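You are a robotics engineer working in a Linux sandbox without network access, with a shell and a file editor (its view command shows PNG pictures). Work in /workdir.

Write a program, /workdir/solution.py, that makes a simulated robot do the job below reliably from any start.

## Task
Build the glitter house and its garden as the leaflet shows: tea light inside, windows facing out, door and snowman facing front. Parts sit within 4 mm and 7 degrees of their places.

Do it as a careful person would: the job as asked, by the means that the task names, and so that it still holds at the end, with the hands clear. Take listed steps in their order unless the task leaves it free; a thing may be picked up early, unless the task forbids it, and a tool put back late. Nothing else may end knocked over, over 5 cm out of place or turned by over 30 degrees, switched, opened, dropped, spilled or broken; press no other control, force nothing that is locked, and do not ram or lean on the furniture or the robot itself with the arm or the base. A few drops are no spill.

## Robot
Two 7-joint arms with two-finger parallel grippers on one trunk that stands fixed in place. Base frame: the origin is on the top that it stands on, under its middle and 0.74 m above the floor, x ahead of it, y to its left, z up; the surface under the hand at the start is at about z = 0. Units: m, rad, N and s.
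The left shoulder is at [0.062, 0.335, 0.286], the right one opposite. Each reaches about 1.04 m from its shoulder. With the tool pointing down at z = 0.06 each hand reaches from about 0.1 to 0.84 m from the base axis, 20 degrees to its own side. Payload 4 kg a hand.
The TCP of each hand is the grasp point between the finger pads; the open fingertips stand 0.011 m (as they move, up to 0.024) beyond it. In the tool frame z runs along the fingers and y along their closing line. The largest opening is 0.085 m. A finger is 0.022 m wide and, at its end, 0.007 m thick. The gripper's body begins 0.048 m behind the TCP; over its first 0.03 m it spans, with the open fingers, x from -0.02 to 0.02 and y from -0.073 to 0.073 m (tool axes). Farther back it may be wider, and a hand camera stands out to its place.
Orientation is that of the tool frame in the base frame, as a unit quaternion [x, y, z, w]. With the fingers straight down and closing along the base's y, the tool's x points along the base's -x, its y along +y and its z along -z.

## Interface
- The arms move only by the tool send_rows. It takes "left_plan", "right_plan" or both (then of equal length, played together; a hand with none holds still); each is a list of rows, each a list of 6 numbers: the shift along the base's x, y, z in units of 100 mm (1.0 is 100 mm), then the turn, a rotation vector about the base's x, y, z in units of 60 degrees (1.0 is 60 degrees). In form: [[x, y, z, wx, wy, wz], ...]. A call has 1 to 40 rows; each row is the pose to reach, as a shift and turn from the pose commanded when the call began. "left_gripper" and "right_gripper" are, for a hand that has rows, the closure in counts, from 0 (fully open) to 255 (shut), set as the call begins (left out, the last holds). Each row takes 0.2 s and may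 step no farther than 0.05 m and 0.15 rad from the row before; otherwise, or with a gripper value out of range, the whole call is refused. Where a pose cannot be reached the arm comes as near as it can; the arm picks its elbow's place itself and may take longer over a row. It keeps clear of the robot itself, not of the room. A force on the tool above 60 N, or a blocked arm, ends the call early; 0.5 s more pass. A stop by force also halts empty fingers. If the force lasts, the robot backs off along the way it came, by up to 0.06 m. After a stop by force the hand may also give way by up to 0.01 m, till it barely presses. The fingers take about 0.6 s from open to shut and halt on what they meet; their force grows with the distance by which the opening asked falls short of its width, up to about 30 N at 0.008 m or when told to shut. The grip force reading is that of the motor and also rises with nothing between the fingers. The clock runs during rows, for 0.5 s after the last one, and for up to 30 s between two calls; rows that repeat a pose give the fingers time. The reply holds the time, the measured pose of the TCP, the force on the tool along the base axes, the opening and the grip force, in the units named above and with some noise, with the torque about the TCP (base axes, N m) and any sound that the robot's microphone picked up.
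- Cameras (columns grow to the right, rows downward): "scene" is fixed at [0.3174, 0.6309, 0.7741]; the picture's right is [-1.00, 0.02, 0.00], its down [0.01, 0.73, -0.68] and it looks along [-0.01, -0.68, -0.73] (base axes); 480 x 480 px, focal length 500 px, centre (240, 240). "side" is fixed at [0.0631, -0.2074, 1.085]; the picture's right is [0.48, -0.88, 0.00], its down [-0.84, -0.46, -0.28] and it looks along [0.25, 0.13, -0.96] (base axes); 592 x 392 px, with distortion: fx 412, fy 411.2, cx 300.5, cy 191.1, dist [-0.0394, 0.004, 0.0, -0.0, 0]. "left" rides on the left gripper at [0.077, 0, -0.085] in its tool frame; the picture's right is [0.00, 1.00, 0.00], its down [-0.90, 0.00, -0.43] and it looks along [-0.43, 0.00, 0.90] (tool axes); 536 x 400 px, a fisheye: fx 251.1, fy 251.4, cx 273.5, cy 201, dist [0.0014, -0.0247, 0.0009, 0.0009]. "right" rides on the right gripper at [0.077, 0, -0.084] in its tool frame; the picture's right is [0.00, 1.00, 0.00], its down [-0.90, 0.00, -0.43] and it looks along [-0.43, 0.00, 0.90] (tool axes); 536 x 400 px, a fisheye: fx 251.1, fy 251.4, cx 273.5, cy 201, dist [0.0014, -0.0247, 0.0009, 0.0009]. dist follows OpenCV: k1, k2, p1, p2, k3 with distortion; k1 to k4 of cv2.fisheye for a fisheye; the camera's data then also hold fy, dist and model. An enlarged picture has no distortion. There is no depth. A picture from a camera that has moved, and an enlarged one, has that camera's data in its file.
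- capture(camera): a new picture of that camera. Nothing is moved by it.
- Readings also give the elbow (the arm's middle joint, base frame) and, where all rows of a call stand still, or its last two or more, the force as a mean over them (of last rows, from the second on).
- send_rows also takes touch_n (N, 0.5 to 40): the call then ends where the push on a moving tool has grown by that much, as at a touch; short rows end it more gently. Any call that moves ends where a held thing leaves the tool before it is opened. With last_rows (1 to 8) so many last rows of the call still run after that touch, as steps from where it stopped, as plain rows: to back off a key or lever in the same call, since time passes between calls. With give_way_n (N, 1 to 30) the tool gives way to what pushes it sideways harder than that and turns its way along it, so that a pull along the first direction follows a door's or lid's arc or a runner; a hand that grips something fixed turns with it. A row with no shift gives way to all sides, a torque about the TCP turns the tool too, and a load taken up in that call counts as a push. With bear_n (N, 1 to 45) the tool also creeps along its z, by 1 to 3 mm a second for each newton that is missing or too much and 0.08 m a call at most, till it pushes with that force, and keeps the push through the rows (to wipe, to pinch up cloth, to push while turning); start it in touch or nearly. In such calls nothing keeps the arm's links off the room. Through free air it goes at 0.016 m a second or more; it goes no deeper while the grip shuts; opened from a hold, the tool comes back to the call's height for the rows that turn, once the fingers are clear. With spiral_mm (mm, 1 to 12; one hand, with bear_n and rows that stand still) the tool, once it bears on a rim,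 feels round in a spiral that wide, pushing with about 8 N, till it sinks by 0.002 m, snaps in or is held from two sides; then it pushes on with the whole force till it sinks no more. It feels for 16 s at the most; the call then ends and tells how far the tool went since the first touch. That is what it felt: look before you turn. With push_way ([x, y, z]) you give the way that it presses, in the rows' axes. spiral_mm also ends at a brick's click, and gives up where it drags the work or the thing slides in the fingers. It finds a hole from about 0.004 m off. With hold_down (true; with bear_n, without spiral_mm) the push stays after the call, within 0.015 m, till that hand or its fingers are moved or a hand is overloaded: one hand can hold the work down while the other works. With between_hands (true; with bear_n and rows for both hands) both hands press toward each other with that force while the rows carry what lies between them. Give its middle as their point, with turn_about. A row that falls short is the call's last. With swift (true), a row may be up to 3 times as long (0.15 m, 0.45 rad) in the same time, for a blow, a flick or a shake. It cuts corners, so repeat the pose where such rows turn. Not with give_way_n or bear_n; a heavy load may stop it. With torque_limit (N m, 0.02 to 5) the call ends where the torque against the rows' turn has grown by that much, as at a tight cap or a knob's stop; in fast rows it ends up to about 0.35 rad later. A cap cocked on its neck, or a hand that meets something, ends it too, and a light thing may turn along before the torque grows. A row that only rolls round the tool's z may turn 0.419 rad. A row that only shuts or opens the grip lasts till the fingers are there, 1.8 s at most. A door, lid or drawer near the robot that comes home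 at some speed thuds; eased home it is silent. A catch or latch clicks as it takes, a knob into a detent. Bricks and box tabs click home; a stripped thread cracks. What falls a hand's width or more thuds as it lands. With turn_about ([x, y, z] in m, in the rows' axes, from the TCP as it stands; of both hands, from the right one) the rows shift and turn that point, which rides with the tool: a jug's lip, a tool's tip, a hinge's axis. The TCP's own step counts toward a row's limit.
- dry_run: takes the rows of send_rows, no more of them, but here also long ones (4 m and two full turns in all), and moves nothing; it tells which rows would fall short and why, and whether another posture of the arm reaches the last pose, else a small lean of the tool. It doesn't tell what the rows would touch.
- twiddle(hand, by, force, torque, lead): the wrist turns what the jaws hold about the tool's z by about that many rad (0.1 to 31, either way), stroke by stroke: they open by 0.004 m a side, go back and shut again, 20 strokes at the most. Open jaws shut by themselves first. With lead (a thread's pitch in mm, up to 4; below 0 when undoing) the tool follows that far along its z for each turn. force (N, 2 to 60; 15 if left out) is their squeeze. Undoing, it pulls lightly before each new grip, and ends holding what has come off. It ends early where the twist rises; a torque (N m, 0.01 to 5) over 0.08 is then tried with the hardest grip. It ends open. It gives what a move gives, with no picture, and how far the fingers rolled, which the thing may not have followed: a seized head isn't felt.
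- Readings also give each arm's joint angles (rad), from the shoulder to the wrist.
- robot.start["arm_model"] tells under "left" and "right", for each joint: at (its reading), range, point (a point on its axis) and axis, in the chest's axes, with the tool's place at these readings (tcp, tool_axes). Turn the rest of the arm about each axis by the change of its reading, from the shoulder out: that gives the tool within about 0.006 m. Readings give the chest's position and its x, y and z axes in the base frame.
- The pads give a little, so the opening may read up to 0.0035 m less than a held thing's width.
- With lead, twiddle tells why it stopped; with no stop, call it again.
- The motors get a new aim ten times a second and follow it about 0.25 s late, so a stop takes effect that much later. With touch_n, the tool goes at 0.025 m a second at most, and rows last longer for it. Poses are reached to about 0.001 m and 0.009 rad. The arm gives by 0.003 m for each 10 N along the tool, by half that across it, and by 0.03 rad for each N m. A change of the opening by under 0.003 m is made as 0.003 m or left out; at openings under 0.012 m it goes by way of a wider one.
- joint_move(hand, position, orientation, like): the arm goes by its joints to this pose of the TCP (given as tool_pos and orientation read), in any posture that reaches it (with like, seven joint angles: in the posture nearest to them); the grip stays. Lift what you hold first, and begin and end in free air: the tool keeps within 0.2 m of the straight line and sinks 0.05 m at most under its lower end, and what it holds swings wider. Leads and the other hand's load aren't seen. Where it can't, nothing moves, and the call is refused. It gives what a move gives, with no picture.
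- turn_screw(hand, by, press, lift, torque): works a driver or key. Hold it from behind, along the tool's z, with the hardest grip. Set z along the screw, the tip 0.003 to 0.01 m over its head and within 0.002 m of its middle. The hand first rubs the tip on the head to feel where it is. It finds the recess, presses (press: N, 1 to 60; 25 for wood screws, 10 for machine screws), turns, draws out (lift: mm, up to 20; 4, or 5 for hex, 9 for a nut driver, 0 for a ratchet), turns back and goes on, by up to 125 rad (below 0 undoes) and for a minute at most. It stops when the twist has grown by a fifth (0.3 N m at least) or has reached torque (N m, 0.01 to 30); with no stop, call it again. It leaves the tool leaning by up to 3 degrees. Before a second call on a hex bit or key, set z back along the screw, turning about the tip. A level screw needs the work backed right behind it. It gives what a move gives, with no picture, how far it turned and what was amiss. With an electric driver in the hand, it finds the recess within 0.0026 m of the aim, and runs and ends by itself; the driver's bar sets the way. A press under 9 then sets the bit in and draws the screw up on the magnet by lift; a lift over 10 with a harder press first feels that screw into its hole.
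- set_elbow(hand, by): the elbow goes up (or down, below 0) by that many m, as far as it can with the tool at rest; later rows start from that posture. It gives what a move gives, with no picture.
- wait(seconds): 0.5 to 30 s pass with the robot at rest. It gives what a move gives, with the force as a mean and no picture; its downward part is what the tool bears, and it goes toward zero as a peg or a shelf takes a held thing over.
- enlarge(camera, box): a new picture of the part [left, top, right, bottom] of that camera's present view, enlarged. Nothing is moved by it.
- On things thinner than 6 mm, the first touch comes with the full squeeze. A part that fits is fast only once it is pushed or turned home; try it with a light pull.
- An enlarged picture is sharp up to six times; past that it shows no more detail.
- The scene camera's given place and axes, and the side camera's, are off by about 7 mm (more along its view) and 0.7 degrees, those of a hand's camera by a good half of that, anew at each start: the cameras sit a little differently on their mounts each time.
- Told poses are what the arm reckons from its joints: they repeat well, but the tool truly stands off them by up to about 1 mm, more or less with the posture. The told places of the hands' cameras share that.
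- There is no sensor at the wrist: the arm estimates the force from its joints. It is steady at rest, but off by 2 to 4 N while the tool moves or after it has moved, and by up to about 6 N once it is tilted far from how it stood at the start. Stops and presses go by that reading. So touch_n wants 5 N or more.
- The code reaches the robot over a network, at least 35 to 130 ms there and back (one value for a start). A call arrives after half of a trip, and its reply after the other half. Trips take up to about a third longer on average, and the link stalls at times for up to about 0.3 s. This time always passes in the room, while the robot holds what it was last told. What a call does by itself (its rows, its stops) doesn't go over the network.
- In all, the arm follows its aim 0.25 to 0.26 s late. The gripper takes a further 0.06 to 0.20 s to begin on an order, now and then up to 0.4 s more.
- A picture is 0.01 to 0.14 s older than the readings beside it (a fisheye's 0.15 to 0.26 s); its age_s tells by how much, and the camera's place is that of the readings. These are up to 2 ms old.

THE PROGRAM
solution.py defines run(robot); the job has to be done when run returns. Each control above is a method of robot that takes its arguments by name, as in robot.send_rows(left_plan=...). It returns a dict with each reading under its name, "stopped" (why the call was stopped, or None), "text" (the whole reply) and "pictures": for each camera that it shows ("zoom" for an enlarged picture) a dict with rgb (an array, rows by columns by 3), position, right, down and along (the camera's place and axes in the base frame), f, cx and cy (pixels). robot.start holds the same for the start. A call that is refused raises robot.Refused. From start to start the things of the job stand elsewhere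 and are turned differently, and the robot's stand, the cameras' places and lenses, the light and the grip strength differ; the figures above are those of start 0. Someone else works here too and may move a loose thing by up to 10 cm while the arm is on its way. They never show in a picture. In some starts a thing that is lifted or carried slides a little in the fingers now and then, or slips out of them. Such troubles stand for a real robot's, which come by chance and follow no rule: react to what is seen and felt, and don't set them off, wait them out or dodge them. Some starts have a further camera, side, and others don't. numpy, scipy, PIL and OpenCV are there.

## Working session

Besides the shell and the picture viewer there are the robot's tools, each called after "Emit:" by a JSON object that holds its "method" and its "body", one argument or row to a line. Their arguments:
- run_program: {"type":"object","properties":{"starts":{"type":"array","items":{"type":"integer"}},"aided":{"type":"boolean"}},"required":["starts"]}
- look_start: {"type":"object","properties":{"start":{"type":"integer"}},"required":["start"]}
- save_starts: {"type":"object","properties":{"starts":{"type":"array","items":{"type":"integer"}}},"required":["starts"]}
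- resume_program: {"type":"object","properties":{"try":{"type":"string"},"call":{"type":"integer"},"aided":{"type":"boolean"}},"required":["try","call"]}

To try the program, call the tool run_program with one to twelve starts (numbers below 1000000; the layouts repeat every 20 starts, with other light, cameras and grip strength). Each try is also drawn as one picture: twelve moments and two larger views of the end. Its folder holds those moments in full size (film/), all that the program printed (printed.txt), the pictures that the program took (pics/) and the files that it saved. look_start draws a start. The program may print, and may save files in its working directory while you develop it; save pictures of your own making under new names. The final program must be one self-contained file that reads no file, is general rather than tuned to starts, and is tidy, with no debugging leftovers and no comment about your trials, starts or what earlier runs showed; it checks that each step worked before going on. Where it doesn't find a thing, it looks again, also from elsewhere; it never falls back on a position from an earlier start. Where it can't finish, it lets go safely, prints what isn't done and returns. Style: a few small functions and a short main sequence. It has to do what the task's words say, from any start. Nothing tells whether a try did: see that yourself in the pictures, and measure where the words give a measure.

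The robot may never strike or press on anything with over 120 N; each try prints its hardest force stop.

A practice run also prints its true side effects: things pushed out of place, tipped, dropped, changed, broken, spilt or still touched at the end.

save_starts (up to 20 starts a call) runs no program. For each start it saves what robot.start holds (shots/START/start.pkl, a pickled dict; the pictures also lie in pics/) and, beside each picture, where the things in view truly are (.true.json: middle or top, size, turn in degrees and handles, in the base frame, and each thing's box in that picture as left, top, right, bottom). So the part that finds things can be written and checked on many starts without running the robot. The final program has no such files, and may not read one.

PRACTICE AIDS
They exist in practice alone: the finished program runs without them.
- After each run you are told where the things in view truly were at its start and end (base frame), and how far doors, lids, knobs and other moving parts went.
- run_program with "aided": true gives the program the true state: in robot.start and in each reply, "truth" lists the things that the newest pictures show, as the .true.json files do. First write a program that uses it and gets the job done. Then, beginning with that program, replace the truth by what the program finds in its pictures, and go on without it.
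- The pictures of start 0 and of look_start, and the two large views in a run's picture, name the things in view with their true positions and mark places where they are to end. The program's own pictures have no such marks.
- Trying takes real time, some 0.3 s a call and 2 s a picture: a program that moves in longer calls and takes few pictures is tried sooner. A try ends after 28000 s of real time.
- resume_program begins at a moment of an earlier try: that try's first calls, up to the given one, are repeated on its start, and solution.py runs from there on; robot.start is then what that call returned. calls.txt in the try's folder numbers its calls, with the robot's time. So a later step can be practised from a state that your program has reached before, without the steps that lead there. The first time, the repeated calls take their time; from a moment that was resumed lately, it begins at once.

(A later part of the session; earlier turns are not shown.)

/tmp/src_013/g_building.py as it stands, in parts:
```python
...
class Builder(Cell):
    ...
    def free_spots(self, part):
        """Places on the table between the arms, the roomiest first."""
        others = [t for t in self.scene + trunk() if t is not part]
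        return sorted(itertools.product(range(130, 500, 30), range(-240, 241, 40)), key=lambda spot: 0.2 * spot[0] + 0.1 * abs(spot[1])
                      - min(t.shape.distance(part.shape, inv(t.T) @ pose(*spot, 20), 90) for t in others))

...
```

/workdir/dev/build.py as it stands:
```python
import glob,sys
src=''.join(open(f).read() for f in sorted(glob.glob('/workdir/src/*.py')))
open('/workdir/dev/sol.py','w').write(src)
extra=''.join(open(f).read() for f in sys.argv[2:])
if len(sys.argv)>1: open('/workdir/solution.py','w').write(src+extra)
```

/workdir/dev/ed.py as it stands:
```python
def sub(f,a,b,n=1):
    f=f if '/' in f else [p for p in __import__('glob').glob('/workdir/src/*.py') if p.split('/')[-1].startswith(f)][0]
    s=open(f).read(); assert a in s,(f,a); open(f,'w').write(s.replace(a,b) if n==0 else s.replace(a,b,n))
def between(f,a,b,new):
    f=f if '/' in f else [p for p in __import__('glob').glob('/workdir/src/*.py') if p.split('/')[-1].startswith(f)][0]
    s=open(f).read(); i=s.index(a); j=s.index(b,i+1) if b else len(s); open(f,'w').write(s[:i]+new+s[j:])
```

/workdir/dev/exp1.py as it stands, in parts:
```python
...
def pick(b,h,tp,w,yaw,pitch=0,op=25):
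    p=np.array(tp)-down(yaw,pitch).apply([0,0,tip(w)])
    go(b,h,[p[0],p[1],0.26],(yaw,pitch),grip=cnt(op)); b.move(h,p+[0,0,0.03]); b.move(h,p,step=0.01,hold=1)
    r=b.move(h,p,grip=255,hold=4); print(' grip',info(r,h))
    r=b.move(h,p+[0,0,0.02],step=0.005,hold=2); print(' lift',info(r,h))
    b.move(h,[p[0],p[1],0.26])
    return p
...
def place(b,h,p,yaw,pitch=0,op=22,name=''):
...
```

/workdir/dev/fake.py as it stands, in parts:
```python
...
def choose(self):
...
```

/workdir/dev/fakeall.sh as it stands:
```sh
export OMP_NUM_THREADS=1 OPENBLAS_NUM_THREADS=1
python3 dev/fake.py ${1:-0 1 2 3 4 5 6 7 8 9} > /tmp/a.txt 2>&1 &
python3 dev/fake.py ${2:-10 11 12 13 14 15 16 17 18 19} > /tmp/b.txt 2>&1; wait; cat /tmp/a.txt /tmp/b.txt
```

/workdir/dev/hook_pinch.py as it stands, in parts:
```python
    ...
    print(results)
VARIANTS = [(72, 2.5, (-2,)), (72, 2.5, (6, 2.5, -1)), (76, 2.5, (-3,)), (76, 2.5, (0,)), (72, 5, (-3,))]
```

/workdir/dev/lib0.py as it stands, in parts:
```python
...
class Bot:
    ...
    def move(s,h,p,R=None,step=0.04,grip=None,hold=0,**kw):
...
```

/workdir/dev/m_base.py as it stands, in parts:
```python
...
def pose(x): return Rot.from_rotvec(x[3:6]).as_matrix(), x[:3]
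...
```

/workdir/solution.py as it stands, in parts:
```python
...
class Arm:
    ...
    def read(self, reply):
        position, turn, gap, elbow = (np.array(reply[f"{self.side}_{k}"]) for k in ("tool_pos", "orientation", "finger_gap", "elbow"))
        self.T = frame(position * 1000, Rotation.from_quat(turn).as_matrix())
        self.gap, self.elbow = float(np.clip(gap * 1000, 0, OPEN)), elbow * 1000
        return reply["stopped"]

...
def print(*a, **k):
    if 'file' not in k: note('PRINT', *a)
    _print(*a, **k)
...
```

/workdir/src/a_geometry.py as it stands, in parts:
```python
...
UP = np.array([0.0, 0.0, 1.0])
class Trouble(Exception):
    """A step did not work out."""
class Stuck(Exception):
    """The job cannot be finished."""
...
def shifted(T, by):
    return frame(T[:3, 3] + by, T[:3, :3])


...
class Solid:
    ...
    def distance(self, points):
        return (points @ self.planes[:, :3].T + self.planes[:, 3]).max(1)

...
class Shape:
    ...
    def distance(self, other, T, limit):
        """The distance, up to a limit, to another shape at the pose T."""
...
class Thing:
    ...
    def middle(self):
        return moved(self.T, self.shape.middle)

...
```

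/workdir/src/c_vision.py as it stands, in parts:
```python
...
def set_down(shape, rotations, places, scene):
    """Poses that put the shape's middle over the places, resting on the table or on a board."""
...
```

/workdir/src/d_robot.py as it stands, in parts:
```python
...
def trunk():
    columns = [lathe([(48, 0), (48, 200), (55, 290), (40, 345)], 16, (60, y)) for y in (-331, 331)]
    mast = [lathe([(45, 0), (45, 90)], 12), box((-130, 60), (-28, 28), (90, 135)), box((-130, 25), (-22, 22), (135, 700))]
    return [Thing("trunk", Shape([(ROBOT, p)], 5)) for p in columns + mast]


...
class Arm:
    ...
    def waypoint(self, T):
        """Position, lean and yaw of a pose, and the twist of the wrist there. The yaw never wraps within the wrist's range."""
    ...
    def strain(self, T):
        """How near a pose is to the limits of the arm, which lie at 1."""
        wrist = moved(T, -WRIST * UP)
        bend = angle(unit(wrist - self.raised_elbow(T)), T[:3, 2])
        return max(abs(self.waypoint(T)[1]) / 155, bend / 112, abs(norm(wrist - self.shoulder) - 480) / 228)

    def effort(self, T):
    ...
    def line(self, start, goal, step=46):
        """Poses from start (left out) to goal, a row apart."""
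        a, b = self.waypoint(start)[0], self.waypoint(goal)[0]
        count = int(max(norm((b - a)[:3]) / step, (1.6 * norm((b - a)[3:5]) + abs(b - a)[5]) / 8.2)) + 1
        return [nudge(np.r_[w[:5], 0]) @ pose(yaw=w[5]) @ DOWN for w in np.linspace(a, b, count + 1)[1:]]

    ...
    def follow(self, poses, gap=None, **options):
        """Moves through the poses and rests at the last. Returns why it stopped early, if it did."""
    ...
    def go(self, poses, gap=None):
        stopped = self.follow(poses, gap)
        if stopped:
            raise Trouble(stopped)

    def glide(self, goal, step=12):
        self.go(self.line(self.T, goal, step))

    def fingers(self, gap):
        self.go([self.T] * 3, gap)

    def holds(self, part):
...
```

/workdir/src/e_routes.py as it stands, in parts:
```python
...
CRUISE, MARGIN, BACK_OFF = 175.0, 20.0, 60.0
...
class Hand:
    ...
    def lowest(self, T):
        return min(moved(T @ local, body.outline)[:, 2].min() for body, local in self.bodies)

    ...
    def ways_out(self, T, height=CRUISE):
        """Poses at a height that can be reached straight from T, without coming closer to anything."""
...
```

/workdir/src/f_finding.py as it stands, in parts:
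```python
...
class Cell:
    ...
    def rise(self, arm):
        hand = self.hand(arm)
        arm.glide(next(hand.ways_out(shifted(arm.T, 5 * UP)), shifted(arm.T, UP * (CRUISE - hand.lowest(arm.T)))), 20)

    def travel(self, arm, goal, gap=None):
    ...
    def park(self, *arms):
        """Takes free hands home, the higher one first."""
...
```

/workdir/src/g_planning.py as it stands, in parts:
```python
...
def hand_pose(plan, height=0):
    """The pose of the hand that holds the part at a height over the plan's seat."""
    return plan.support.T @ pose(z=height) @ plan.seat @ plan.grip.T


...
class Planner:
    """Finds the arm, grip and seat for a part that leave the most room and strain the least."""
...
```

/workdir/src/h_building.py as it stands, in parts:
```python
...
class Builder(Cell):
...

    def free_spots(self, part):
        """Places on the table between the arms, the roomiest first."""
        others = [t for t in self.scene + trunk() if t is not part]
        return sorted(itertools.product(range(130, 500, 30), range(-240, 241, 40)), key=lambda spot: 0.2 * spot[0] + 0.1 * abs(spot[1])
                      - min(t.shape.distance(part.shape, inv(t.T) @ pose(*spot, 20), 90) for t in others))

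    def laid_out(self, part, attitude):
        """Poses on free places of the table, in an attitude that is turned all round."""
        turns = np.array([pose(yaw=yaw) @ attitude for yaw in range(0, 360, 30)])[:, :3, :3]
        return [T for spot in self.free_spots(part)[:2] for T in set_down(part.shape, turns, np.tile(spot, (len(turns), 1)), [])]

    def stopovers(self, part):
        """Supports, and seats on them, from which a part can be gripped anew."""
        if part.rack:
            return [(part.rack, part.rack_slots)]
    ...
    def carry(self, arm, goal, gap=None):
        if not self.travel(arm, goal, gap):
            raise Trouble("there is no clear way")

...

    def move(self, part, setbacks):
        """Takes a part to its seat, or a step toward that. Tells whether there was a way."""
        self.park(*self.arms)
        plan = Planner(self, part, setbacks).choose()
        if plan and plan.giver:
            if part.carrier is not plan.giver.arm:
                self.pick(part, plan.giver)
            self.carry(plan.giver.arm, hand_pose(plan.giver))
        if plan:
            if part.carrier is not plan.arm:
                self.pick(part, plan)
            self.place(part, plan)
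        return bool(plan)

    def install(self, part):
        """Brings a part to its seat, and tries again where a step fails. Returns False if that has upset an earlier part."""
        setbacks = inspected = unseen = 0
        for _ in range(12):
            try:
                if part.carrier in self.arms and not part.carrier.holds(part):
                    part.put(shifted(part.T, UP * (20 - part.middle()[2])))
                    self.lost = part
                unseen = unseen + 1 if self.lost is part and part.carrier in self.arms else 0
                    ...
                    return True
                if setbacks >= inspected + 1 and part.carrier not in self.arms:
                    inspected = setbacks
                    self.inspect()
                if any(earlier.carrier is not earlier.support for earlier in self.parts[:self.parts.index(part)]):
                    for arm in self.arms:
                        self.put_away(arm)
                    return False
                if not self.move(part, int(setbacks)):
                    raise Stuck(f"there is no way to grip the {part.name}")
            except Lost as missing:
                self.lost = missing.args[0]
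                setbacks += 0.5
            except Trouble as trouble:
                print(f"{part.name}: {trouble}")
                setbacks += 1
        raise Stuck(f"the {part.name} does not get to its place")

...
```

```bash
cd /workdir; cat dev/fake.py; cat dev/resume.py | head -40
```

```text
# kinematic stand-in for the robot, to test the planning on all layouts
from kit_truth import *
import time
ARG=sys.argv[1:]
def true_pose(s,name,shape):
    t=[t for t in truth(s) if t['name']==name][0]; c=np.array(t['centre'])*1000; mid=shape.middle.copy()
    if 'head' in name: mid[:2]=0
    if t['tilt']==0: return S.pose(*c,t['yaw'])@S.pose(*-mid)
    rng=np.random.default_rng(s+int(os.environ.get('SEED',0)))
    R=S.pose(yaw=t['yaw'],roll=t['tilt']) if 'roof' in name else S.pose(yaw=t['yaw']+180*(s in (17,5))+(0 if 'SEED' not in os.environ else rng.uniform(-12,12)),roll=t['tilt'])@S.pose(yaw=rng.uniform(-60,60)+180)
    return R,c
import os
class FA(S.Arm):
    clock=0
    def follow(self,poses,gap=None,**o):
        prev=self.T
        for T in poses:
            assert S.norm(T[:3,3]-prev[:3,3])<50 and S.turn_between(T,prev)<8.59; prev=T
        FA.clock+=0.2*len(poses)+0.8
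        self.T=poses[-1]; self.elbow=self.raised_elbow(self.T)
        if gap is not None: self.gap=gap
    def reaches(self,poses): return True
    def holds(self,part): self.gap=self.width; return True
    def reset_posture(self): self.T=self.home; self.elbow=self.raised_elbow(self.T)
class FB(S.Builder):
    def view(self,arm,*a): FA.clock+=2; return S.Thing("",None,arm.camera())
    def check(self,*a): pass
    def measure(self,*a): FA.clock+=4
_choose=S.Planner.choose
def choose(self):
        part=self.part; t0=time.time(); p=_choose(self)
        if not p:
            print('    NO PLAN',part.name,round(time.time()-t0),part.middle().round())
            if 'WHY' in os.environ:
                rows=[]
                for c,arm,g in self.takes(part.grips+part.spare_grips):
                    T=part.T@g.T; h=S.Hand(arm,g.width+S.PLAY,[]); low=h.lowest(T)
                    if low>0 and arm.strain(T)<1.1: rows.append((min((round(S.Hand(arm,g.width+S.PLAY,[t]).clearance(T,8),1),t.name) for t in self.obstacles[arm]),round(low),arm.side,round(arm.strain(T),2),arm.waypoint(T)[0][3:].round(),round(self.tightness(arm,g.width,T),1)))
                for r in sorted(rows,key=lambda r:-r[0][0])[:8]: print('     ',*r)
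            return p
        ob=self.obstacles[p.arm]; g=p.giver or p
        a,b=part.T@g.grip.T,S.hand_pose(p)
        r=[S.Hand(q.arm,q.grip.width+S.PLAY,self.obstacles[q.arm]).clearance(T,8) for q,T in ((g,a),(p,b))]
        txt=f"{part.name[:12]}:{'H' if p.giver else ''}{p.arm.side[0]}{'*'+p.support.name if p.support is not part.support else ''} l{S.angle(a[:3,2],-S.UP):.0f}/{S.angle(b[:3,2],-S.UP):.0f} r{r[0]:.1f}/{r[1]:.1f} s{g.arm.strain(a):.2f}/{p.arm.strain(b):.2f} h{S.hover_height(p,part,ob)} t{time.time()-t0:.0f}"
        if S.hover_height(p,part,ob)>120: txt+=str([(t.name,round(S.Hand(p.arm,p.grip.width,[t],(part.shape,S.inv(p.grip.T))).clearance(S.hand_pose(p,140),5))) for t in ob if S.Hand(p.arm,p.grip.width,[t],(part.shape,S.inv(p.grip.T))).clearance(S.hand_pose(p,140),5)<5])+str(p.arm.waypoint(b)[0].round())
        if 'ALL' in os.environ or min(r)<2.5 or '*' in txt or ':H' in txt or 'l0/0' not in txt or time.time()-t0>8: print('   ',txt,flush=True)
        return p
S.Planner.choose=choose
if 'DEAD' in os.environ:
    _de=S.Planner.dead_end; _wk=S.Planner.workable
    def de(self,plan):
        new=plan.seat.tobytes() not in self.rooms; r=_de(self,plan)
        if new: print('      dead',r,plan.seat[:3,3].round(),plan.seat[:3,2].round(1))
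        return r
    S.Planner.dead_end=de
    def wk(self,plan):
        r=_wk(self,plan); print('        workable',bool(r),plan.arm.side,plan.arm.waypoint(self.part.T@plan.grip.T)[0].round(),plan.arm.waypoint(S.hand_pose(plan))[0].round()); return r
    S.Planner.workable=wk
_travel=S.Cell.travel
def travel(self,arm,goal,gap=None):
    r=_travel(self,arm,goal,gap)
    if not r and 'TRAV' in os.environ:
        h=self.hand(arm,gap); print('      no way',arm.side,arm.waypoint(arm.T)[0].round(),arm.waypoint(goal)[0].round(),len(list(h.ways_out(arm.T))),len(list(h.ways_out(goal))),round(arm.strain(goal),2),self.other(arm).T[:3,3].round())
    return r
S.Cell.travel=travel
LF={1:(452,-10),2:(488,26),4:(487,9),5:(489,17),6:(491,6),9:(499,-96),10:(497,14),12:(498,-8),14:(451,-67),18:(448,148),19:(398,-12),16:(401,148)}
TR={1:(280,-686),9:(324,-736),14:(284,-735),16:(232,-535),18:(280,-535),19:(222,-634),15:(334,-586),13:(281,-641)}
S.Arm=FA; S.fit=S.refine=lambda *a,**k:[1]
for s in map(int,ARG):
    class R: start=pickle.load(open(f'/workdir/shots/{s}/start.pkl','rb'))
    b=FB(R); tn={t.name:t for t in true_things(s)}; FA.clock=0; t0=time.time()
    b.base.T=tn['snowy base'].T; b.racks[0].T=tn['left rack'].T; b.racks[1].T=tn['right rack'].T
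    lf=S.Thing('leaflet',S.leaflet_shape(),S.pose(*LF.get(s,(max(b.base.T[0,3]+125,[t for t in true_things(s) if t.name=='door wall'][0].T[0,3]+122),b.base.T[1,3]+15,-90))[:2],0,-90))
    b.scene=[b.base,*b.racks,lf,S.Thing('room wall',S.Shape([(S.CREAM,S.box((0,50),(-900,900),(0,700)))]),S.pose(max(b.base.T[0,3]+350,lf.T[0,3]+228)))]
    b.scene.append(S.Thing('tray',S.Shape([(S.UNKNOWN,S.box((-141,141),(-123,123),(0,70)))],10),S.pose(*TR.get(s,(lf.T[0,3]-160,round((b.racks[1].T[1,3]+315)/50)*50-636)),0,-90)))
    for p in b.parts:
        if p.carrier is None:
            T=true_pose(s,{'tea light':'battery tea light','roof':'house roof'}.get(p.name,p.name),p.shape)
            p.T=S.set_down(p.shape,T[0][None,:3,:3],T[1][None,:2],b.scene)[0] if isinstance(T,tuple) else T
    b.scene+=b.parts
    for a in b.arms: a.reset_posture()
    ONLY=os.environ.get('ONLY')
    print(s,'tour',len(b.tour()) if not ONLY else '')
    try:
        for p in b.parts:
            if p.carrier is None and not ONLY: b.look_at(p,22,[b.look_at(p,22)])
        for p in b.parts:
            if 'FLAT' in os.environ and any(k in p.name for k in os.environ['FLAT'].split(',')):
                rng=np.random.default_rng(s+int(os.environ.get('SEED',0))); tilt,roll=p.rests[rng.integers(len(p.rests))]
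                R=S.pose(yaw=rng.uniform(0,360),roll=tilt)@S.pose(yaw=rng.uniform(-1,1)*roll*('roof' not in p.name)+90*rng.integers(4)*('lamp' in p.name))
                spots=b.free_spots(p); p.put(S.set_down(p.shape,R[None,:3,:3],np.array([spots[rng.integers(4)]],float),b.scene)[0]); print('  flat',p.name,tilt,p.middle().round())
            if ONLY and not any(k in p.name for k in ONLY.split(',')): p.put(p.support.T@p.seats[0],p.support); continue
            try: b.install(p)
            except S.Stuck as e: print('   STUCK',e); p.put(p.support.T@p.seats[0],p.support)
    except (S.Trouble,S.Stuck) as e: print('   TROUBLE',e)
    print('   clock',round(FA.clock),'cpu',round(time.time()-t0),flush=True)
# resume.py RUN "log pattern" [extra.py]: builds solution.py to go on from the first log line that matches; prints the call number
import sys,pickle,base64,re,subprocess,numpy as np
run,pat=sys.argv[1:3]
n=int(next(l for l in open(f'/workdir/runs/{run}/log.txt') if re.search(pat,l)).split()[0])
S=pickle.load(open(f'/workdir/runs/{run}/snaps.pkl','rb'))
s=next((q for q in S if q['n']>n),S[-1]); st=pickle.load(open('/workdir/shots/0/start.pkl','rb'))
arms={}
for side in ('left','right'):
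    v=next(v for q in S if q['label']=='examine' for v in q['views'][-1:] if v['side']==side) if any(q['label']=='examine' and q['views'][-1]['side']==side for q in S) else None
    v=next(v for q in S if q['label'] in('examine','check','measure') for v in q['views'][-1:] if v['side']==side)
    arms[side]=dict(correction=(np.linalg.inv(v['told'])@v['local']).tolist(),white=v['white'].tolist(),mount=v['mount'].tolist())
state=dict(things=[(a,T.tolist(),c) for a,T,c in s['things']],arms=arms,point={h:np.array(st['arm_model'][h]['point']).tolist() for h in arms},lens={k:float(st['pictures']['left'][k]) for k in('f','cx','cy')})
open('/tmp/res.py','w').write(f'''
SAVED={state!r}
def _init(self, robot, side):
    self.robot, self.side, self.sign = robot, side, 1 if side == "left" else -1
    self.shoulder = np.add([0, 0, 0.286], SAVED["point"][side][1]) * 1000
    self.lens = dict(SAVED["lens"], rgb=np.zeros((400, 536, 3))); self.width = OPEN
    self.home = tool_pose(450, 400 * self.sign, 330, -90 * self.sign, 0)
    for k, v in SAVED["arms"][side].items(): setattr(self, k, np.array(v))
    self.aim = None; self.read(robot.wait(seconds=0.5))
Arm.__init__ = _init
def _survey(self):
    known = {{t.name: t for t in [self.base, *self.racks, *self.parts, Thing("leaflet", leaflet_shape()), Thing("tray", Shape([(UNKNOWN, box((-141, 141), (-123, 123), (0, 70)))], 10)), Thing("room wall", Shape([(CREAM, box((0, 50), (-900, 900), (0, 700)))]))]}}
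    for name, T, c in SAVED["things"]: known[name].put(np.array(T)); self.scene.append(known[name])
    for name, T, c in SAVED["things"]: known[name].put(np.array(T), known.get(c))
    STATE['n'] = {n} + 2
Cell.survey = _survey
''')
subprocess.run(['python3','/workdir/dev/build.py','x','/workdir/dev/hook.py','/tmp/res.py',*sys.argv[3:]]); print('call',n)
```

```bash
cd /workdir/dev; cp -r ../src /tmp/src_035; cat > _e.py <<'EOF'
from ed import *
sub('d','''        return max(abs(self.waypoint(T)[1]) / 155, bend / 112, abs(norm(wrist - self.shoulder) - 480) / 228)
''','''        behind_mast = 1 - max(wrist[0] + 70, wrist[1] * self.sign - 60) / 120
        return max(abs(self.waypoint(T)[1]) / 155, bend / 112, abs(norm(wrist - self.shoulder) - 480) / 228, behind_mast)
''')
sub('d','''        self.go([self.T] * 3, gap)
''','''        stopped = self.follow([self.T] * 3, gap)
        if stopped and self.gap < gap - 6:
            raise Trouble(stopped)
''')
sub('f','''        hand = self.hand(arm)
        arm.glide(next(hand.ways_out(shifted(arm.T, 5 * UP)), shifted(arm.T, UP * (CRUISE - hand.lowest(arm.T)))), 20)
''','''        """Takes a hand up out of a tight place, as far as the arm goes."""
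        hand = self.hand(arm)
        goal = next(hand.ways_out(shifted(arm.T, 5 * UP)), shifted(arm.T, UP * (CRUISE - hand.lowest(arm.T))))
        arm.follow(arm.line(arm.T, goal, 20))
''')
between('h','    def free_spots','    def laid_out','''    def free_spots(self, part):
        """Three roomy places on the table, well apart."""
        others, chosen = [t for t in self.scene + trunk() if t is not part], []

        def cost(spot):
            room = min(t.shape.distance(part.shape, inv(t.T) @ pose(*spot, 20), 90) for t in others)
            return 0.2 * abs(spot[0] - 220) + 0.08 * abs(spot[1]) - room

        for spot in sorted(itertools.product(range(130, 500, 30), range(-480, 481, 40)), key=cost):
            if all(norm(np.subtract(spot, other)) > 110 for other in chosen):
                chosen.append(spot)
        return chosen[:3]

''')
sub('h','self.free_spots(part)[:2]','self.free_spots(part)')
between('h','    def move(self','    def install','''    def move(self, part, setbacks):
        """Takes a part to its seat, or a step toward that."""
        self.park(*self.arms)
        rest, = set_down(part.shape, part.T[None, :3, :3], part.middle()[None, :2], self.scene)
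        if part.carrier is None and 0 < (rest - part.T)[2, 3] < 2:  # it cannot truly lie under the surface
            part.T = rest
        plan = Planner(self, part, setbacks).choose()
        if not plan:
            self.lost = part
            raise Trouble("there is no way to handle it")
        if plan.giver:
            if part.carrier is not plan.giver.arm:
                self.pick(part, plan.giver)
            self.carry(plan.giver.arm, hand_pose(plan.giver))
        if part.carrier is not plan.arm:
            self.pick(part, plan)
        self.place(part, plan)

''')
sub('h','''                if not self.move(part, int(setbacks)):
                    raise Stuck(f"there is no way to grip the {part.name}")
''','''                self.move(part, int(setbacks))
''')
sub('/workdir/dev/hook_pinch.py',"VARIANTS = [(72, 2.5, (-2,)), (72, 2.5, (6, 2.5, -1)), (76, 2.5, (-3,)), (76, 2.5, (0,)), (72, 5, (-3,))]",
"VARIANTS = [(72, 1.3, (-4,)), (79, 1.3, (-4,)), (79, 0.4, (-4,)), (79, 1.3, (-8,)), (79, 0.4, (-79,))]")
EOF
python3 _e.py; python3 build.py x hook.py hook_pinch.py; grep TRIAL ../runs/035_start9/log.txt | cut -c1-150
```

```text
 123  255.1 TRIAL (72, 2.5, (-2,)) left True [70.3, 69.9] [-0.  1. 26.] 69
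 139  272.7 TRIAL (72, 2.5, (6, 2.5, -1)) left False [77.9, 74.5, 71.4, 71.1] [-0.  1.  0.] 90
 152  283.2 TRIAL (76, 2.5, (-3,)) left False [73.3, 73.0] [-1. -1.  0.] 90
 165  295.8 TRIAL (76, 2.5, (0,)) left False [0.0, 0.0] [-22. -35.   0.] 90
 178  309.2 TRIAL (72, 5, (-3,)) left False [68.8, 68.4] [-2. -6.  0.] 90
 191  323.1 TRIAL (72, 2.5, (-2,)) left False [63.8, 69.9] [-2. -5.  0.] 90
 206  338.3 TRIAL (72, 2.5, (6, 2.5, -1)) left False [77.9, 74.5, 71.4, 71.1] [-1. -1.  0.] 90
 219  353.8 TRIAL (76, 2.5, (-3,)) left False [63.8, 73.3] [ -2. -10.   0.] 90
 233  374.1 TRIAL (76, 2.5, (0,)) left False [0.4, 0.0] [-14. -37.   0.] 90
 247  393.3 TRIAL (72, 5, (-3,)) left False [71.4, 68.4] [-0. -6.  0.] 90
 261  410.2 TRIAL (72, 2.5, (-2,)) left False [70.3, 70.3] [-0. -1.  0.] 90
 276  424.2 TRIAL (72, 2.5, (6, 2.5, -1)) left False [77.1, 74.5, 71.4, 71.1] [-0. -1.  0.] 90
 289  436.6 TRIAL (76, 2.5, (-3,)) left False [81.7, 73.0] [-5. -6.  0.] 90
 302  448.9 TRIAL (76, 2.5, (0,)) left False [74.1, 0.0] [-1. -4.  0.] 90
 316  466.0 TRIAL (72, 5, (-3,)) left False [70.3, 70.3] [-2. -4.  0.] 90
```

```bash
cd /workdir; grep -n "behind_mast\|no way to handle\|Three roomy" solution.py | cut -c1-120; tail -1 solution.py; python3 -c "import ast;ast.parse(open('solution.py').read());print('ok')"
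```

```text
1057:        behind_mast = 1 - max(wrist[0] + 70, wrist[1] * self.sign - 60) / 120
1058:        return max(abs(self.waypoint(T)[1]) / 155, bend / 112, abs(norm(wrist - self.shoulder) - 480) / 228, behind
1612:        """Three roomy places on the table, well apart."""
1758:            raise Trouble("there is no way to handle it")
VARIANTS = [(72, 1.3, (-4,)), (79, 1.3, (-4,)), (79, 0.4, (-4,)), (79, 1.3, (-8,)), (79, 0.4, (-79,))]
ok
```

Emit:
{"method": "run_program", "body": {
  "starts": [9,29,49,69],
  "aided": true
}}

```text
start 9: the program ran to its end; ended at 414 s after 261 calls; force stops 0; side effects: none; picture: runs/036_start9/film.png
truly, at the start (base frame, m): snowy base middle [0.309, -0.108, 0.013], turned -74.0 degrees; battery tea light middle [0.231, 0.115, 0.037], turned -104.0 degrees; door wall middle [0.372, 0.246, 0.066], turned -94.0 degrees; back wall middle [0.428, 0.242, 0.066], turned -94.0 degrees; side wall middle [0.367, 0.134, 0.042], turned -94.0 degrees; side wall middle [0.419, 0.13, 0.042], turned -94.0 degrees; house roof middle [0.457, -0.454, 0.049], turned -164.0 degrees; green tree half middle [0.253, -0.327, 0.057], turned -90.0 degrees; teal tree half middle [0.365, -0.327, 0.057], turned -90.0 degrees; green tree half middle [0.309, -0.327, 0.057], turned -90.0 degrees; teal tree half middle [0.421, -0.327, 0.057], turned -90.0 degrees; picket fence middle [0.261, 0.255, 0.029], turned -94.0 degrees; picket fence middle [0.316, 0.25, 0.029], turned -94.0 degrees; snowman body middle [0.181, -0.496, 0.025], turned 82.0 degrees; snowman head middle [0.468, -0.303, 0.015], turned 121.0 degrees; street lamp middle [0.263, -0.483, 0.053], turned -90.0 degrees
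truly, at the end (base frame, m): snowy base middle [0.309, -0.108, 0.013], turned -74.0 degrees; battery tea light middle [0.231, 0.115, 0.037], turned -104.0 degrees; door wall middle [0.372, 0.246, 0.066], turned -94.0 degrees; back wall middle [0.266, 0.41, 0.002], turned 120.0 degrees; side wall middle [0.368, 0.134, 0.042], turned -94.0 degrees; side wall middle [0.419, 0.13, 0.042], turned -94.0 degrees; house roof middle [0.457, -0.454, 0.049], turned -164.0 degrees; green tree half middle [0.253, -0.327, 0.057], turned -90.0 degrees; teal tree half middle [0.365, -0.327, 0.057], turned -90.0 degrees; green tree half middle [0.309, -0.327, 0.057], turned -90.0 degrees; teal tree half middle [0.421, -0.327, 0.057], turned -90.0 degrees; picket fence middle [0.261, 0.255, 0.029], turned -94.0 degrees; picket fence middle [0.316, 0.25, 0.029], turned -94.0 degrees; snowman body middle [0.181, -0.496, 0.025], turned 82.0 degrees; snowman head middle [0.468, -0.303, 0.015], turned 121.0 degrees; street lamp middle [0.263, -0.483, 0.053], turned -90.0 degrees
{'(72, 1.3, (-4,))': [0, 0, 0], '(79, 1.3, (-4,))': [0, 0], '(79, 0.4, (-4,))': [0, 0], '(79, 1.3, (-8,))': [0, 0], '(79, 0.4, (-79,))': [0, 0]}

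start 29: the program ran to its end; ended at 480 s after 311 calls; force stops 0; side effects: none; picture: runs/036_start29/film.png
truly, at the start (base frame, m): snowy base middle [0.309, -0.108, 0.013], turned -74.0 degrees; battery tea light middle [0.231, 0.114, 0.037], turned -104.0 degrees; door wall middle [0.372, 0.246, 0.066], turned -94.0 degrees; back wall middle [0.428, 0.242, 0.066], turned -94.0 degrees; side wall middle [0.367, 0.134, 0.042], turned -94.0 degrees; side wall middle [0.419, 0.13, 0.042], turned -94.0 degrees; house roof middle [0.457, -0.455, 0.049], turned -164.0 degrees; green tree half middle [0.253, -0.327, 0.057], turned -90.0 degrees; teal tree half middle [0.365, -0.327, 0.057], turned -90.0 degrees; green tree half middle [0.309, -0.327, 0.057], turned -90.0 degrees; teal tree half middle [0.421, -0.327, 0.057], turned -90.0 degrees; picket fence middle [0.261, 0.254, 0.029], turned -94.0 degrees; picket fence middle [0.316, 0.25, 0.029], turned -94.0 degrees; snowman body middle [0.181, -0.497, 0.025], turned 82.0 degrees; snowman head middle [0.468, -0.303, 0.015], turned 121.0 degrees; street lamp middle [0.263, -0.483, 0.053], turned -90.0 degrees
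truly, at the end (base frame, m): snowy base middle [0.309, -0.108, 0.013], turned -74.0 degrees; battery tea light middle [0.231, 0.114, 0.037], turned -104.0 degrees; door wall middle [0.372, 0.246, 0.066], turned -94.0 degrees; back wall middle [0.309, 0.434, 0.002], turned 136.0 degrees; side wall middle [0.367, 0.134, 0.042], turned -94.0 degrees; side wall middle [0.419, 0.13, 0.042], turned -94.0 degrees; house roof middle [0.457, -0.455, 0.049], turned -164.0 degrees; green tree half middle [0.253, -0.327, 0.057], turned -90.0 degrees; teal tree half middle [0.365, -0.327, 0.057], turned -90.0 degrees; green tree half middle [0.309, -0.327, 0.057], turned -90.0 degrees; teal tree half middle [0.421, -0.327, 0.057], turned -90.0 degrees; picket fence middle [0.261, 0.254, 0.029], turned -94.0 degrees; picket fence middle [0.316, 0.25, 0.029], turned -94.0 degrees; snowman body middle [0.181, -0.497, 0.025], turned 82.0 degrees; snowman head middle [0.468, -0.303, 0.015], turned 121.0 degrees; street lamp middle [0.263, -0.483, 0.053], turned -90.0 degrees
{'(72, 1.3, (-4,))': [0, 0, 0], '(79, 1.3, (-4,))': [0, 0, 0], '(79, 0.4, (-4,))': [0, 0, 0], '(79, 1.3, (-8,))': [1, 1, 1], '(79, 0.4, (-79,))': [0, 0, 0]}

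start 49: the program ran to its end; ended at 505 s after 314 calls; force stops 0; side effects: none; picture: runs/036_start49/film.png
truly, at the start (base frame, m): snowy base middle [0.309, -0.108, 0.013], turned -74.0 degrees; battery tea light middle [0.231, 0.115, 0.037], turned -104.0 degrees; door wall middle [0.372, 0.246, 0.066], turned -94.0 degrees; back wall middle [0.428, 0.242, 0.066], turned -94.0 degrees; side wall middle [0.367, 0.134, 0.042], turned -94.0 degrees; side wall middle [0.419, 0.13, 0.042], turned -94.0 degrees; house roof middle [0.457, -0.454, 0.049], turned -164.0 degrees; green tree half middle [0.253, -0.327, 0.057], turned -90.0 degrees; teal tree half middle [0.365, -0.327, 0.057], turned -90.0 degrees; green tree half middle [0.309, -0.327, 0.057], turned -90.0 degrees; teal tree half middle [0.421, -0.327, 0.057], turned -90.0 degrees; picket fence middle [0.261, 0.255, 0.029], turned -94.0 degrees; picket fence middle [0.316, 0.25, 0.029], turned -94.0 degrees; snowman body middle [0.181, -0.496, 0.025], turned 82.0 degrees; snowman head middle [0.468, -0.303, 0.015], turned 121.0 degrees; street lamp middle [0.263, -0.483, 0.053], turned -90.0 degrees
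truly, at the end (base frame, m): snowy base middle [0.309, -0.108, 0.013], turned -74.0 degrees; battery tea light middle [0.231, 0.114, 0.037], turned -104.0 degrees; door wall middle [0.371, 0.246, 0.066], turned -94.0 degrees; back wall middle [0.303, 0.385, 0.002], turned 137.0 degrees; side wall middle [0.368, 0.134, 0.042], turned -94.0 degrees; side wall middle [0.419, 0.13, 0.042], turned -94.0 degrees; house roof middle [0.457, -0.454, 0.049], turned -164.0 degrees; green tree half middle [0.253, -0.327, 0.057], turned -90.0 degrees; teal tree half middle [0.365, -0.327, 0.057], turned -90.0 degrees; green tree half middle [0.309, -0.327, 0.057], turned -90.0 degrees; teal tree half middle [0.421, -0.327, 0.057], turned -90.0 degrees; picket fence middle [0.261, 0.254, 0.029], turned -94.0 degrees; picket fence middle [0.316, 0.25, 0.029], turned -94.0 degrees; snowman body middle [0.181, -0.496, 0.025], turned 82.0 degrees; snowman head middle [0.468, -0.303, 0.015], turned 121.0 degrees; street lamp middle [0.263, -0.483, 0.053], turned -90.0 degrees
{'(72, 1.3, (-4,))': [0, 0, 0], '(79, 1.3, (-4,))': [1, 1, 0], '(79, 0.4, (-4,))': [0, 1, 0], '(79, 1.3, (-8,))': [0, 0, 1], '(79, 0.4, (-79,))': [0, 0, 0]}

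start 69: the program ran to its end; ended at 462 s after 306 calls; force stops 0; side effects: none; picture: runs/036_start69/film.png
truly, at the start (base frame, m): snowy base middle [0.309, -0.108, 0.013], turned -74.0 degrees; battery tea light middle [0.231, 0.115, 0.037], turned -104.0 degrees; door wall middle [0.372, 0.246, 0.066], turned -94.0 degrees; back wall middle [0.428, 0.242, 0.066], turned -94.0 degrees; side wall middle [0.367, 0.134, 0.042], turned -94.0 degrees; side wall middle [0.419, 0.13, 0.042], turned -94.0 degrees; house roof middle [0.457, -0.454, 0.049], turned -164.0 degrees; green tree half middle [0.253, -0.327, 0.057], turned -90.0 degrees; teal tree half middle [0.365, -0.327, 0.057], turned -90.0 degrees; green tree half middle [0.309, -0.327, 0.057], turned -90.0 degrees; teal tree half middle [0.421, -0.327, 0.057], turned -90.0 degrees; picket fence middle [0.261, 0.255, 0.029], turned -94.0 degrees; picket fence middle [0.316, 0.25, 0.029], turned -94.0 degrees; snowman body middle [0.181, -0.496, 0.025], turned 82.0 degrees; snowman head middle [0.468, -0.303, 0.015], turned 121.0 degrees; street lamp middle [0.263, -0.483, 0.053], turned -90.0 degrees
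truly, at the end (base frame, m): snowy base middle [0.309, -0.108, 0.013], turned -74.0 degrees; battery tea light middle [0.231, 0.115, 0.037], turned -104.0 degrees; door wall middle [0.372, 0.246, 0.066], turned -94.0 degrees; back wall middle [0.329, 0.463, 0.002], turned 133.0 degrees; side wall middle [0.368, 0.134, 0.042], turned -94.0 degrees; side wall middle [0.419, 0.13, 0.042], turned -94.0 degrees; house roof middle [0.457, -0.454, 0.049], turned -164.0 degrees; green tree half middle [0.253, -0.327, 0.057], turned -90.0 degrees; teal tree half middle [0.365, -0.327, 0.057], turned -90.0 degrees; green tree half middle [0.309, -0.327, 0.057], turned -90.0 degrees; teal tree half middle [0.421, -0.327, 0.057], turned -90.0 degrees; picket fence middle [0.262, 0.255, 0.029], turned -94.0 degrees; picket fence middle [0.316, 0.25, 0.029], turned -94.0 degrees; snowman body middle [0.181, -0.496, 0.025], turned 82.0 degrees; snowman head middle [0.468, -0.303, 0.015], turned 121.0 degrees; street lamp middle [0.263, -0.483, 0.053], turned -90.0 degrees
{'(72, 1.3, (-4,))': [0, 0, 0], '(79, 1.3, (-4,))': [0, 0, 0], '(79, 0.4, (-4,))': [0, 0, 0], '(79, 1.3, (-8,))': [0, 0, 0], '(79, 0.4, (-79,))': [0, 0, 0]}
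```

```bash
cd /workdir; for s in 9 29 49 69; do echo == $s; grep TRIAL runs/036_start$s/log.txt | cut -c19-110 | sed -e 's/left //' -e 's/, /,/g' -e 's/  */ /g'; done
```

```text
== 9
(72,1.3,(-4,)) False [68.0,68.0] [-3. -5. 0.] 90
(79,1.3,(-4,)) False [75.2,75.2] [-2. -0. 0.] 90
(79,0.4,(-4,)) False [71.4,74.5] [-1. -2. 0.] 90
(79,1.3,(-8,)) False [73.0,70.7] [ -9. -12. 1.] 90
(79,0.4,(-79,)) False [6.5,0.0] [-2. -3. 0.] 90
(72,1.3,(-4,)) False [67.6,67.3] [-0. 1. 0.] 90
(79,1.3,(-4,)) False [72.6,74.9] [-0. -0. 1.] 90
(79,0.4,(-4,)) False [77.1,74.9] [ -5. -10. 0.] 90
(79,1.3,(-8,)) False [76.8,70.7] [ -6. -13. 0.] 90
(79,0.4,(-79,)) False [54.3,0.0] [-37. -29. 0.] 90
(72,1.3,(-4,)) False [69.5,67.6] [-6. -3. 0.] 90
none
none
none
none
== 29
(72,1.3,(-4,)) False [68.8,68.0] [ 2. -1. 1.] 90
(79,1.3,(-4,)) False [74.9,74.5] [-3. 2. 1.] 90
(79,0.4,(-4,)) False [75.2,75.2] [2. 1. 1.] 90
(79,1.3,(-8,)) True [70.5,69.9] [-3. -8. 26.] 70
(79,0.4,(-79,)) False [17.3,0.0] [-0. -2. 1.] 90
(72,1.3,(-4,)) False [59.7,67.6] [-0. 2. 1.] 90
(79,1.3,(-4,)) False [74.5,75.6] [0. 1. 1.] 90
(79,0.4,(-4,)) False [74.5,74.5] [-2. -5. 0.] 90
(79,1.3,(-8,)) True [69.5,68.8] [-3. -9. 26.] 71
(79,0.4,(-79,)) False [0.0,0.0] [-0. -1. 0.] 90
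(72,1.3,(-4,)) False [60.0,68.4] [ 2. -2. 1.] 90
(79,1.3,(-4,)) False [74.9,74.5] [ 2. -3. 0.] 90
(79,0.4,(-4,)) False [72.8,74.9] [0. 1. 0.] 90
(79,1.3,(-8,)) True [69.9,69.5] [-3. -8. 24.] 72
(79,0.4,(-79,)) False [2.1,0.4] [ 0. -0. 1.] 90
== 49
(72,1.3,(-4,)) False [68.9,68.9] [-2. -3. 1.] 90
(79,1.3,(-4,)) True [73.9,73.2] [-2. -3. 26.] 69
(79,0.4,(-4,)) False [73.7,74.9] [2. 2. 1.] 90
(79,1.3,(-8,)) False [61.9,71.3] [ -6. -12. 1.] 90
(79,0.4,(-79,)) False [0.0,0.0] [-0. -0. 1.] 90
(72,1.3,(-4,)) False [69.1,69.1] [-1. -1. 1.] 90
(79,1.3,(-4,)) True [74.9,73.9] [-1. -3. 28.] 70
(79,0.4,(-4,)) True [73.9,73.7] [-0. -3. 28.] 69
(79,1.3,(-8,)) False [71.3,71.3] [ -7. -21. 1.] 90
(79,0.4,(-79,)) False [0.0,0.0] [ 4. -6. 1.] 90
(72,1.3,(-4,)) False [65.5,68.4] [-3. -3. 1.] 90
(79,1.3,(-4,)) False [73.2,74.9] [2. 1. 1.] 90
(79,0.4,(-4,)) False [72.7,74.9] [1. 2. 1.] 90
(79,1.3,(-8,)) True [70.1,69.6] [-2. -7. 26.] 70
(79,0.4,(-79,)) False [0.0,0.0] [3. 1. 1.] 90
== 69
(72,1.3,(-4,)) False [67.6,67.6] [-4. -6. 0.] 90
(79,1.3,(-4,)) False [74.7,74.3] [-3. 1. 0.] 90
(79,0.4,(-4,)) False [74.7,74.3] [-1. 1. 1.] 90
(79,1.3,(-8,)) False [66.5,71.3] [-0. 1. 1.] 90
(79,0.4,(-79,)) False [20.0,0.0] [-4. 5. 1.] 90
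(72,1.3,(-4,)) False [68.1,68.1] [-5. -5. 1.] 90
(79,1.3,(-4,)) False [74.7,74.7] [-3. 1. 1.] 90
(79,0.4,(-4,)) False [66.5,74.3] [0. 2. 1.] 90
(79,1.3,(-8,)) False [69.7,71.3] [-1. 2. 1.] 90
(79,0.4,(-79,)) False [0.0,0.0] [-2. 1. 0.] 90
(72,1.3,(-4,)) False [68.8,68.3] [ 1. -3. 0.] 90
(79,1.3,(-4,)) False [78.9,74.7] [-0. 0. 0.] 90
(79,0.4,(-4,)) False [74.7,74.3] [-1. 1. 0.] 90
(79,1.3,(-8,)) False [72.9,72.9] [-2. 2. 0.] 90
(79,0.4,(-79,)) False [0.0,0.0] [ 4. -2. 1.] 90
```

```bash
cd /workdir; cat dev/drops.py | head -30; ls runs | sed 's/_start.*//' | sort | uniq -c | tr '\n' ' '; grep -l "left the\|leaves the" runs/*/log.txt | wc -l; grep -h "left the\|leaves the" runs/033*/log.txt | head -3 | cut -c1-220
```

```text
# the cases in which a part was looked for again: run, snap of the first search, part, outcome
import re,glob,pickle,numpy as np
from snap import *
NAMES={'tea light':'battery tea light','roof':'house roof','base':'snowy base','left wall':'side wall','right wall':'side wall','left fence':'picket fence','right fence':'picket fence'}
def cases(pattern=__import__('os').environ.get('RUNS','027_*')):
    out=[]
    for d in sorted(glob.glob('/workdir/runs/'+pattern)):
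        run=d.split('/')[-1]; L=open(d+'/log.txt').read().split('\n')
        for i,l in enumerate(L):
            m=re.search(r'PRINT ([a-z ]+): .*left the tool',l)
            if not m: continue
            name=m.group(1); rest=L[i+1:]
            j=next((j for j,q in enumerate(rest) if f'install {name} DONE' in q or 'GAVE UP' in q or 'Stopped' in q),len(rest)-1)
            k=next((int(re.search(r'#(\d+)',q).group(1)) for q in rest[:j] if re.search(r'spot #\d+ '+name,q)),None)
            if k is not None: out.append((run,k,name,'ok' if 'DONE' in rest[j] else 'GRIP' if 'no way' in rest[j] else 'SEE'))
    return out
def true_of(s,name):
    n=NAMES.get(name,name.replace('left ','').replace('right ','')); c=[q for q in s.d['truth'] if q['name']==n]
    twin=[t for m,t in s.by.items() if m!=name and NAMES.get(m,m.replace('left ','').replace('right ',''))==n]
    c=[q for q in c if not twin or S.norm(np.array(q['centre'])*1000-twin[0].middle())>6]
    return c[0] if c else None
if __name__=='__main__':
    C=cases(); ims=[]; import collections; print(collections.Counter(c[3] for c in C))
    for run,k,name,res in C:
        if res!=sys.argv[1]: continue
        s=Snap(run,k); q=true_of(s,name)
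        print(run[9:],k,name,q and (np.round(np.array(q['centre'])*1000).tolist(),q['yaw'],q['tilt']),'from',s.by[name].middle().round())
        p=np.array(q['centre'])*1000 if q else s.by[name].middle()
        ims.append(zoom(s.views[-1],[],s.scene,p,85,300))
    sheet(ims,5)
      1 002       1 003       1 004       1 005       1 006       6 007       2 008       1 009      12 010       4 011       6 012       5 013       1 014       8 015       1 016       1 017       1 018       1 019       1 020       1 021      10 022      12 023      12 024       1 025       8 026       8 027      12 028       5 029       1 030       6 031       2 032      12 033       2 034       1 035       4 036 32
 124  244.6   send_rows left gap 0.0 33.9 F [0.5, -0.5, 0.7] z 237.6 stopped in row 9 (left hand): the held thing left the tool; the commanded pose is now the measured one ['heard: thud']
 124  244.6 place RAISED Trouble stopped in row 9 (left hand): the held thing left the tool; the commanded pose is now the measured one
 124  244.6 PRINT back wall: stopped in row 9 (left hand): the held thing left the tool; the commanded pose is now the measured one
```

```bash
cd /workdir; n=0; for f in runs/*/log.txt; do if ! grep -q "DROPPED\|TRIAL" $f; then n=$((n+1)); grep -h "PRINT.*left the tool" $f | sed -e 's/.*PRINT //' -e 's/:.*//' | sed "s|^|$(echo $f | cut -d/ -f2) |"; fi; done | tr '\n' ';'; echo; ls runs/*/log.txt | wc -l; grep -h "left the tool" runs/028*/printed.txt | cut -c1-40
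```

```text
012_start15 left teal tree half;015_start39 snowman body;023_start60 right wall;023_start75 snowman head;024_start84 left wall;029_start150 snowman head;029_start151 left green tree half;033_start154 back wall;033_start155 left teal tree half;033_start158 left fence;033_start159 right wall;
110
snowman head: stopped in row 28 (right h
right teal tree half: stopped in row 5 (
snowman body: stopped in row 11 (left ha
roof: stopped in row 5 (left hand): the 
right fence: stopped in row 19 (left han
right fence: stopped in row 5 (left hand
snowman head: stopped in row 12 (right h
right fence: stopped in row 4 (left hand
left green tree half: stopped in row 4 (
snowman head: stopped in row 12 (right h
```

```bash
cd /workdir; sed -i 's/spots\[rng.integers(4)\]/spots[rng.integers(3)]/' dev/fake.py; (cd dev; python3 build.py x hook.py); time bash dev/fakeall.sh > /tmp/fa.txt; grep -c . /tmp/fa.txt; grep "NO PLAN\|Error\|STUCK\|TROUBLE" /tmp/fa.txt | head; grep "clock" /tmp/fa.txt | tr -s ' ' | tr '\n' ';'; echo; grep "tour" /tmp/fa.txt | tr '\n' ';'
```

```text
183
 clock 1190 cpu 46; clock 1219 cpu 63; clock 1156 cpu 48; clock 1190 cpu 58; clock 1157 cpu 71; clock 1204 cpu 66; clock 1151 cpu 56; clock 1134 cpu 53; clock 1157 cpu 57; clock 1130 cpu 41; clock 1212 cpu 56; clock 1219 cpu 40; clock 1151 cpu 46; clock 1148 cpu 52; clock 1124 cpu 66; clock 1172 cpu 51; clock 1232 cpu 56; clock 1223 cpu 52; clock 1216 cpu 60; clock 1215 cpu 54;
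0 tour 14;1 tour 14;2 tour 14;3 tour 14;4 tour 14;5 tour 14;6 tour 14;7 tour 14;8 tour 14;9 tour 14;10 tour 14;11 tour 14;12 tour 14;13 tour 14;14 tour 14;15 tour 14;16 tour 14;17 tour 14;18 tour 14;19 tour 14;
real	9m25.056s
user	18m16.097s
sys	0m1.058s
```

```bash
cd /workdir; grep "tour\|\*\|:H" /tmp/fa.txt | tr -s ' ' | tr '\n' ';' | sed 's/tour 14//g' | cut -c1-2500; echo; time (FLAT=head,body,light ONLY=head,body,light timeout 560 bash dev/fakeall.sh > /tmp/fb.txt);  grep -c "flat" /tmp/fb.txt; grep -B2 "NO PLAN\|Error\|STUCK\|TROUBLE" /tmp/fb.txt | head -20
```

```text
0 ;1 ; snowman head:r*table l22/60 r3.5/8.0 s0.53/0.75 h8 t6;2 ;3 ;4 ;5 ; snowman body:r*table l0/0 r8.0/8.0 s0.28/0.55 h8 t8;6 ;7 ;8 ;9 ;10 ; snowman head:l*table l40/45 r4.4/8.0 s0.62/0.49 h8 t12;11 ;12 ;13 ;14 ;15 ;16 ; left fence:l*wall rack l30/30 r8.0/8.0 s0.70/0.43 h17 t2;17 ; left fence:l*wall rack l30/30 r8.0/8.0 s0.69/0.43 h17 t2;18 ; tea light:r*table l11/30 r5.4/8.0 s0.34/0.56 h8 t14;19 ; right fence:r*wall rack l30/30 r8.0/8.0 s0.08/0.29 h17 t1;

0
real	9m20.005s
user	0m0.003s
sys	0m0.003s
```

```bash
cd /workdir; pkill -f fake.py; cat /tmp/a.txt /tmp/b.txt | tr -s ' ' | sed -e 's/snowman //' -e 's/ r[0-9.]*\/[0-9.]*//' -e 's/ h8//' | tr '\n' ';' | cut -c1-3000
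```

```text
0 tour ; flat tea light 133 [190. 0. 13.]; tea light:l*table l28/15 s0.41/0.62 t15; tea light:l l30/60 s0.79/0.70 h11 t1; flat body 115 [190. 0. 15.]; body:l*table l10/15 s0.44/0.61 t11; body:l l30/60 s0.79/0.90 h17 t2; flat head 85 [190. 0. 14.]; head:r l25/60 s0.46/0.71 h14 t2; clock 311 cpu 42;1 tour ; flat tea light 90 [130. 0. 19.]; tea light:r*table l30/30 s0.60/0.48 t15; tea light:l l30/60 s0.57/0.60 h11 t1; flat body 90 [130. 0. 15.]; body:l*table l15/15 s0.90/0.39 t22; body:r l60/30 s0.89/0.50 h17 t3; flat head 0 [130. 0. 15.]; clock 321 cpu 64;2 tour ; flat tea light 133 [130. 120. 13.]; tea light:r*table l28/15 s0.56/0.52 t17; tea light:r l30/60 s0.56/0.58 h11 t2; flat body 115 [130. 120. 15.]; body:l*table l55/60 s0.52/0.73 t12; flat head 85 [130. 120. 13.]; head:l*table l55/30 s0.51/0.64 t15; head:r l15/15 s0.45/0.49 h14 t2; clock 368 cpu 65;3 tour ; flat tea light 133 [130. 200. 13.]; tea light:l*table l43/0 s0.68/0.41 t14; tea light:l l30/60 s0.58/0.54 h11 t1; flat body 115 [130. 480. 15.]; body:l*table l55/60 s0.50/0.78 t10; flat head 85 [130. 120. 13.]; head:l*table l40/45 s0.46/0.64 t18; head:r l30/30 s0.46/0.76 h14 t2; clock 377 cpu 61;4 tour ; flat tea light 133 [130. 480. 13.]; tea light:l*table l43/0 s0.51/0.58 t10; tea light:l l45/45 s0.69/0.54 h11 t1; flat body 59 [130. 480. 16.]; body:l l44/15 s0.49/0.71 h17 t2; flat head 85 [130. 120. 14.]; head:r*table l5/5 s0.23/0.35 t25; head:l l55/30 s0.87/0.70 h14 t2; clock 300 cpu 49;5 tour ; flat tea light 133 [160. -40. 13.]; tea light:l*table l13/30 s0.48/0.65 t16; tea light:l l30/60 s0.47/0.59 h11 t1; flat body 59 [130. 160. 16.]; body:r l29/30 s0.58/0.55 h17 t2; flat head 85 [ 130. -120. 15.]; head:l*table l25/60 s0.55/0.75 t14; clock 317 cpu 47;6 tour ; flat tea light 90 [160. 0. 19.]; tea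 light:l l45/45 s0.52/0.65 h11 t2; flat body 90 [160. 40. 15.]; body:r l45/45 s0.76/0.58 h44 t3; flat head 0 [130. 120. 15.]; clock 182 cpu 13;7 tour ; flat tea light 133 [130. 0. 13.]; tea light:r*table l2/45 s0.51/0.49 t18; tea light:r l60/30 s0.87/0.58 h11 t2; flat body 115 [130. 0. 15.]; body:r*table l5/30 s0.47/0.58 t23; body:r l30/60 s0.56/0.63 h17 t2; flat head 85 [130. 0. 12.]; head:r*table l5/5 s0.48/0.53 t42; head:r*table l5/5 s0.53/0.53 t36; head:r*table l5/5 s0.53/0.53 t38;10 tour ; flat tea light 133 [ 130. -160. 13.]; tea light:l*table l13/30 s0.45/0.68 t15; tea light:l l30/60 s0.81/0.58 h11 t1; flat body 115 [ 130. -160. 15.]; body:l*table l55/60 s0.87/0.58 t11; flat head 85 [130. 120. 13.]; head:r*table l40/45 s0.72/0.62 t20; clock 373 cpu 69;11 tour ; flat tea light 0 [ 130. -120. 18.]; flat body 0 [ 130. -120. 24.]; flat head 0 [ 130. -120. 15.]; clock 187 cpu 16;12 tour ; flat tea light 90 [160. 80. 19.]; tea light:l l45/45 s0.62/0.55 h11 t1; flat body 59 [160. 80. 16.]; body:l l44/15 s0.61/0.78 h17 t2; flat head 85 [160. 80. 13.]; head:l l55/30 s0.74/0.94 h14 t1; clock 188 cpu 12;13 tour ; flat tea light 133 [ 190. -120. 13.]; tea light:l*table l28/15 s0.56/0.56 t18; tea 
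```

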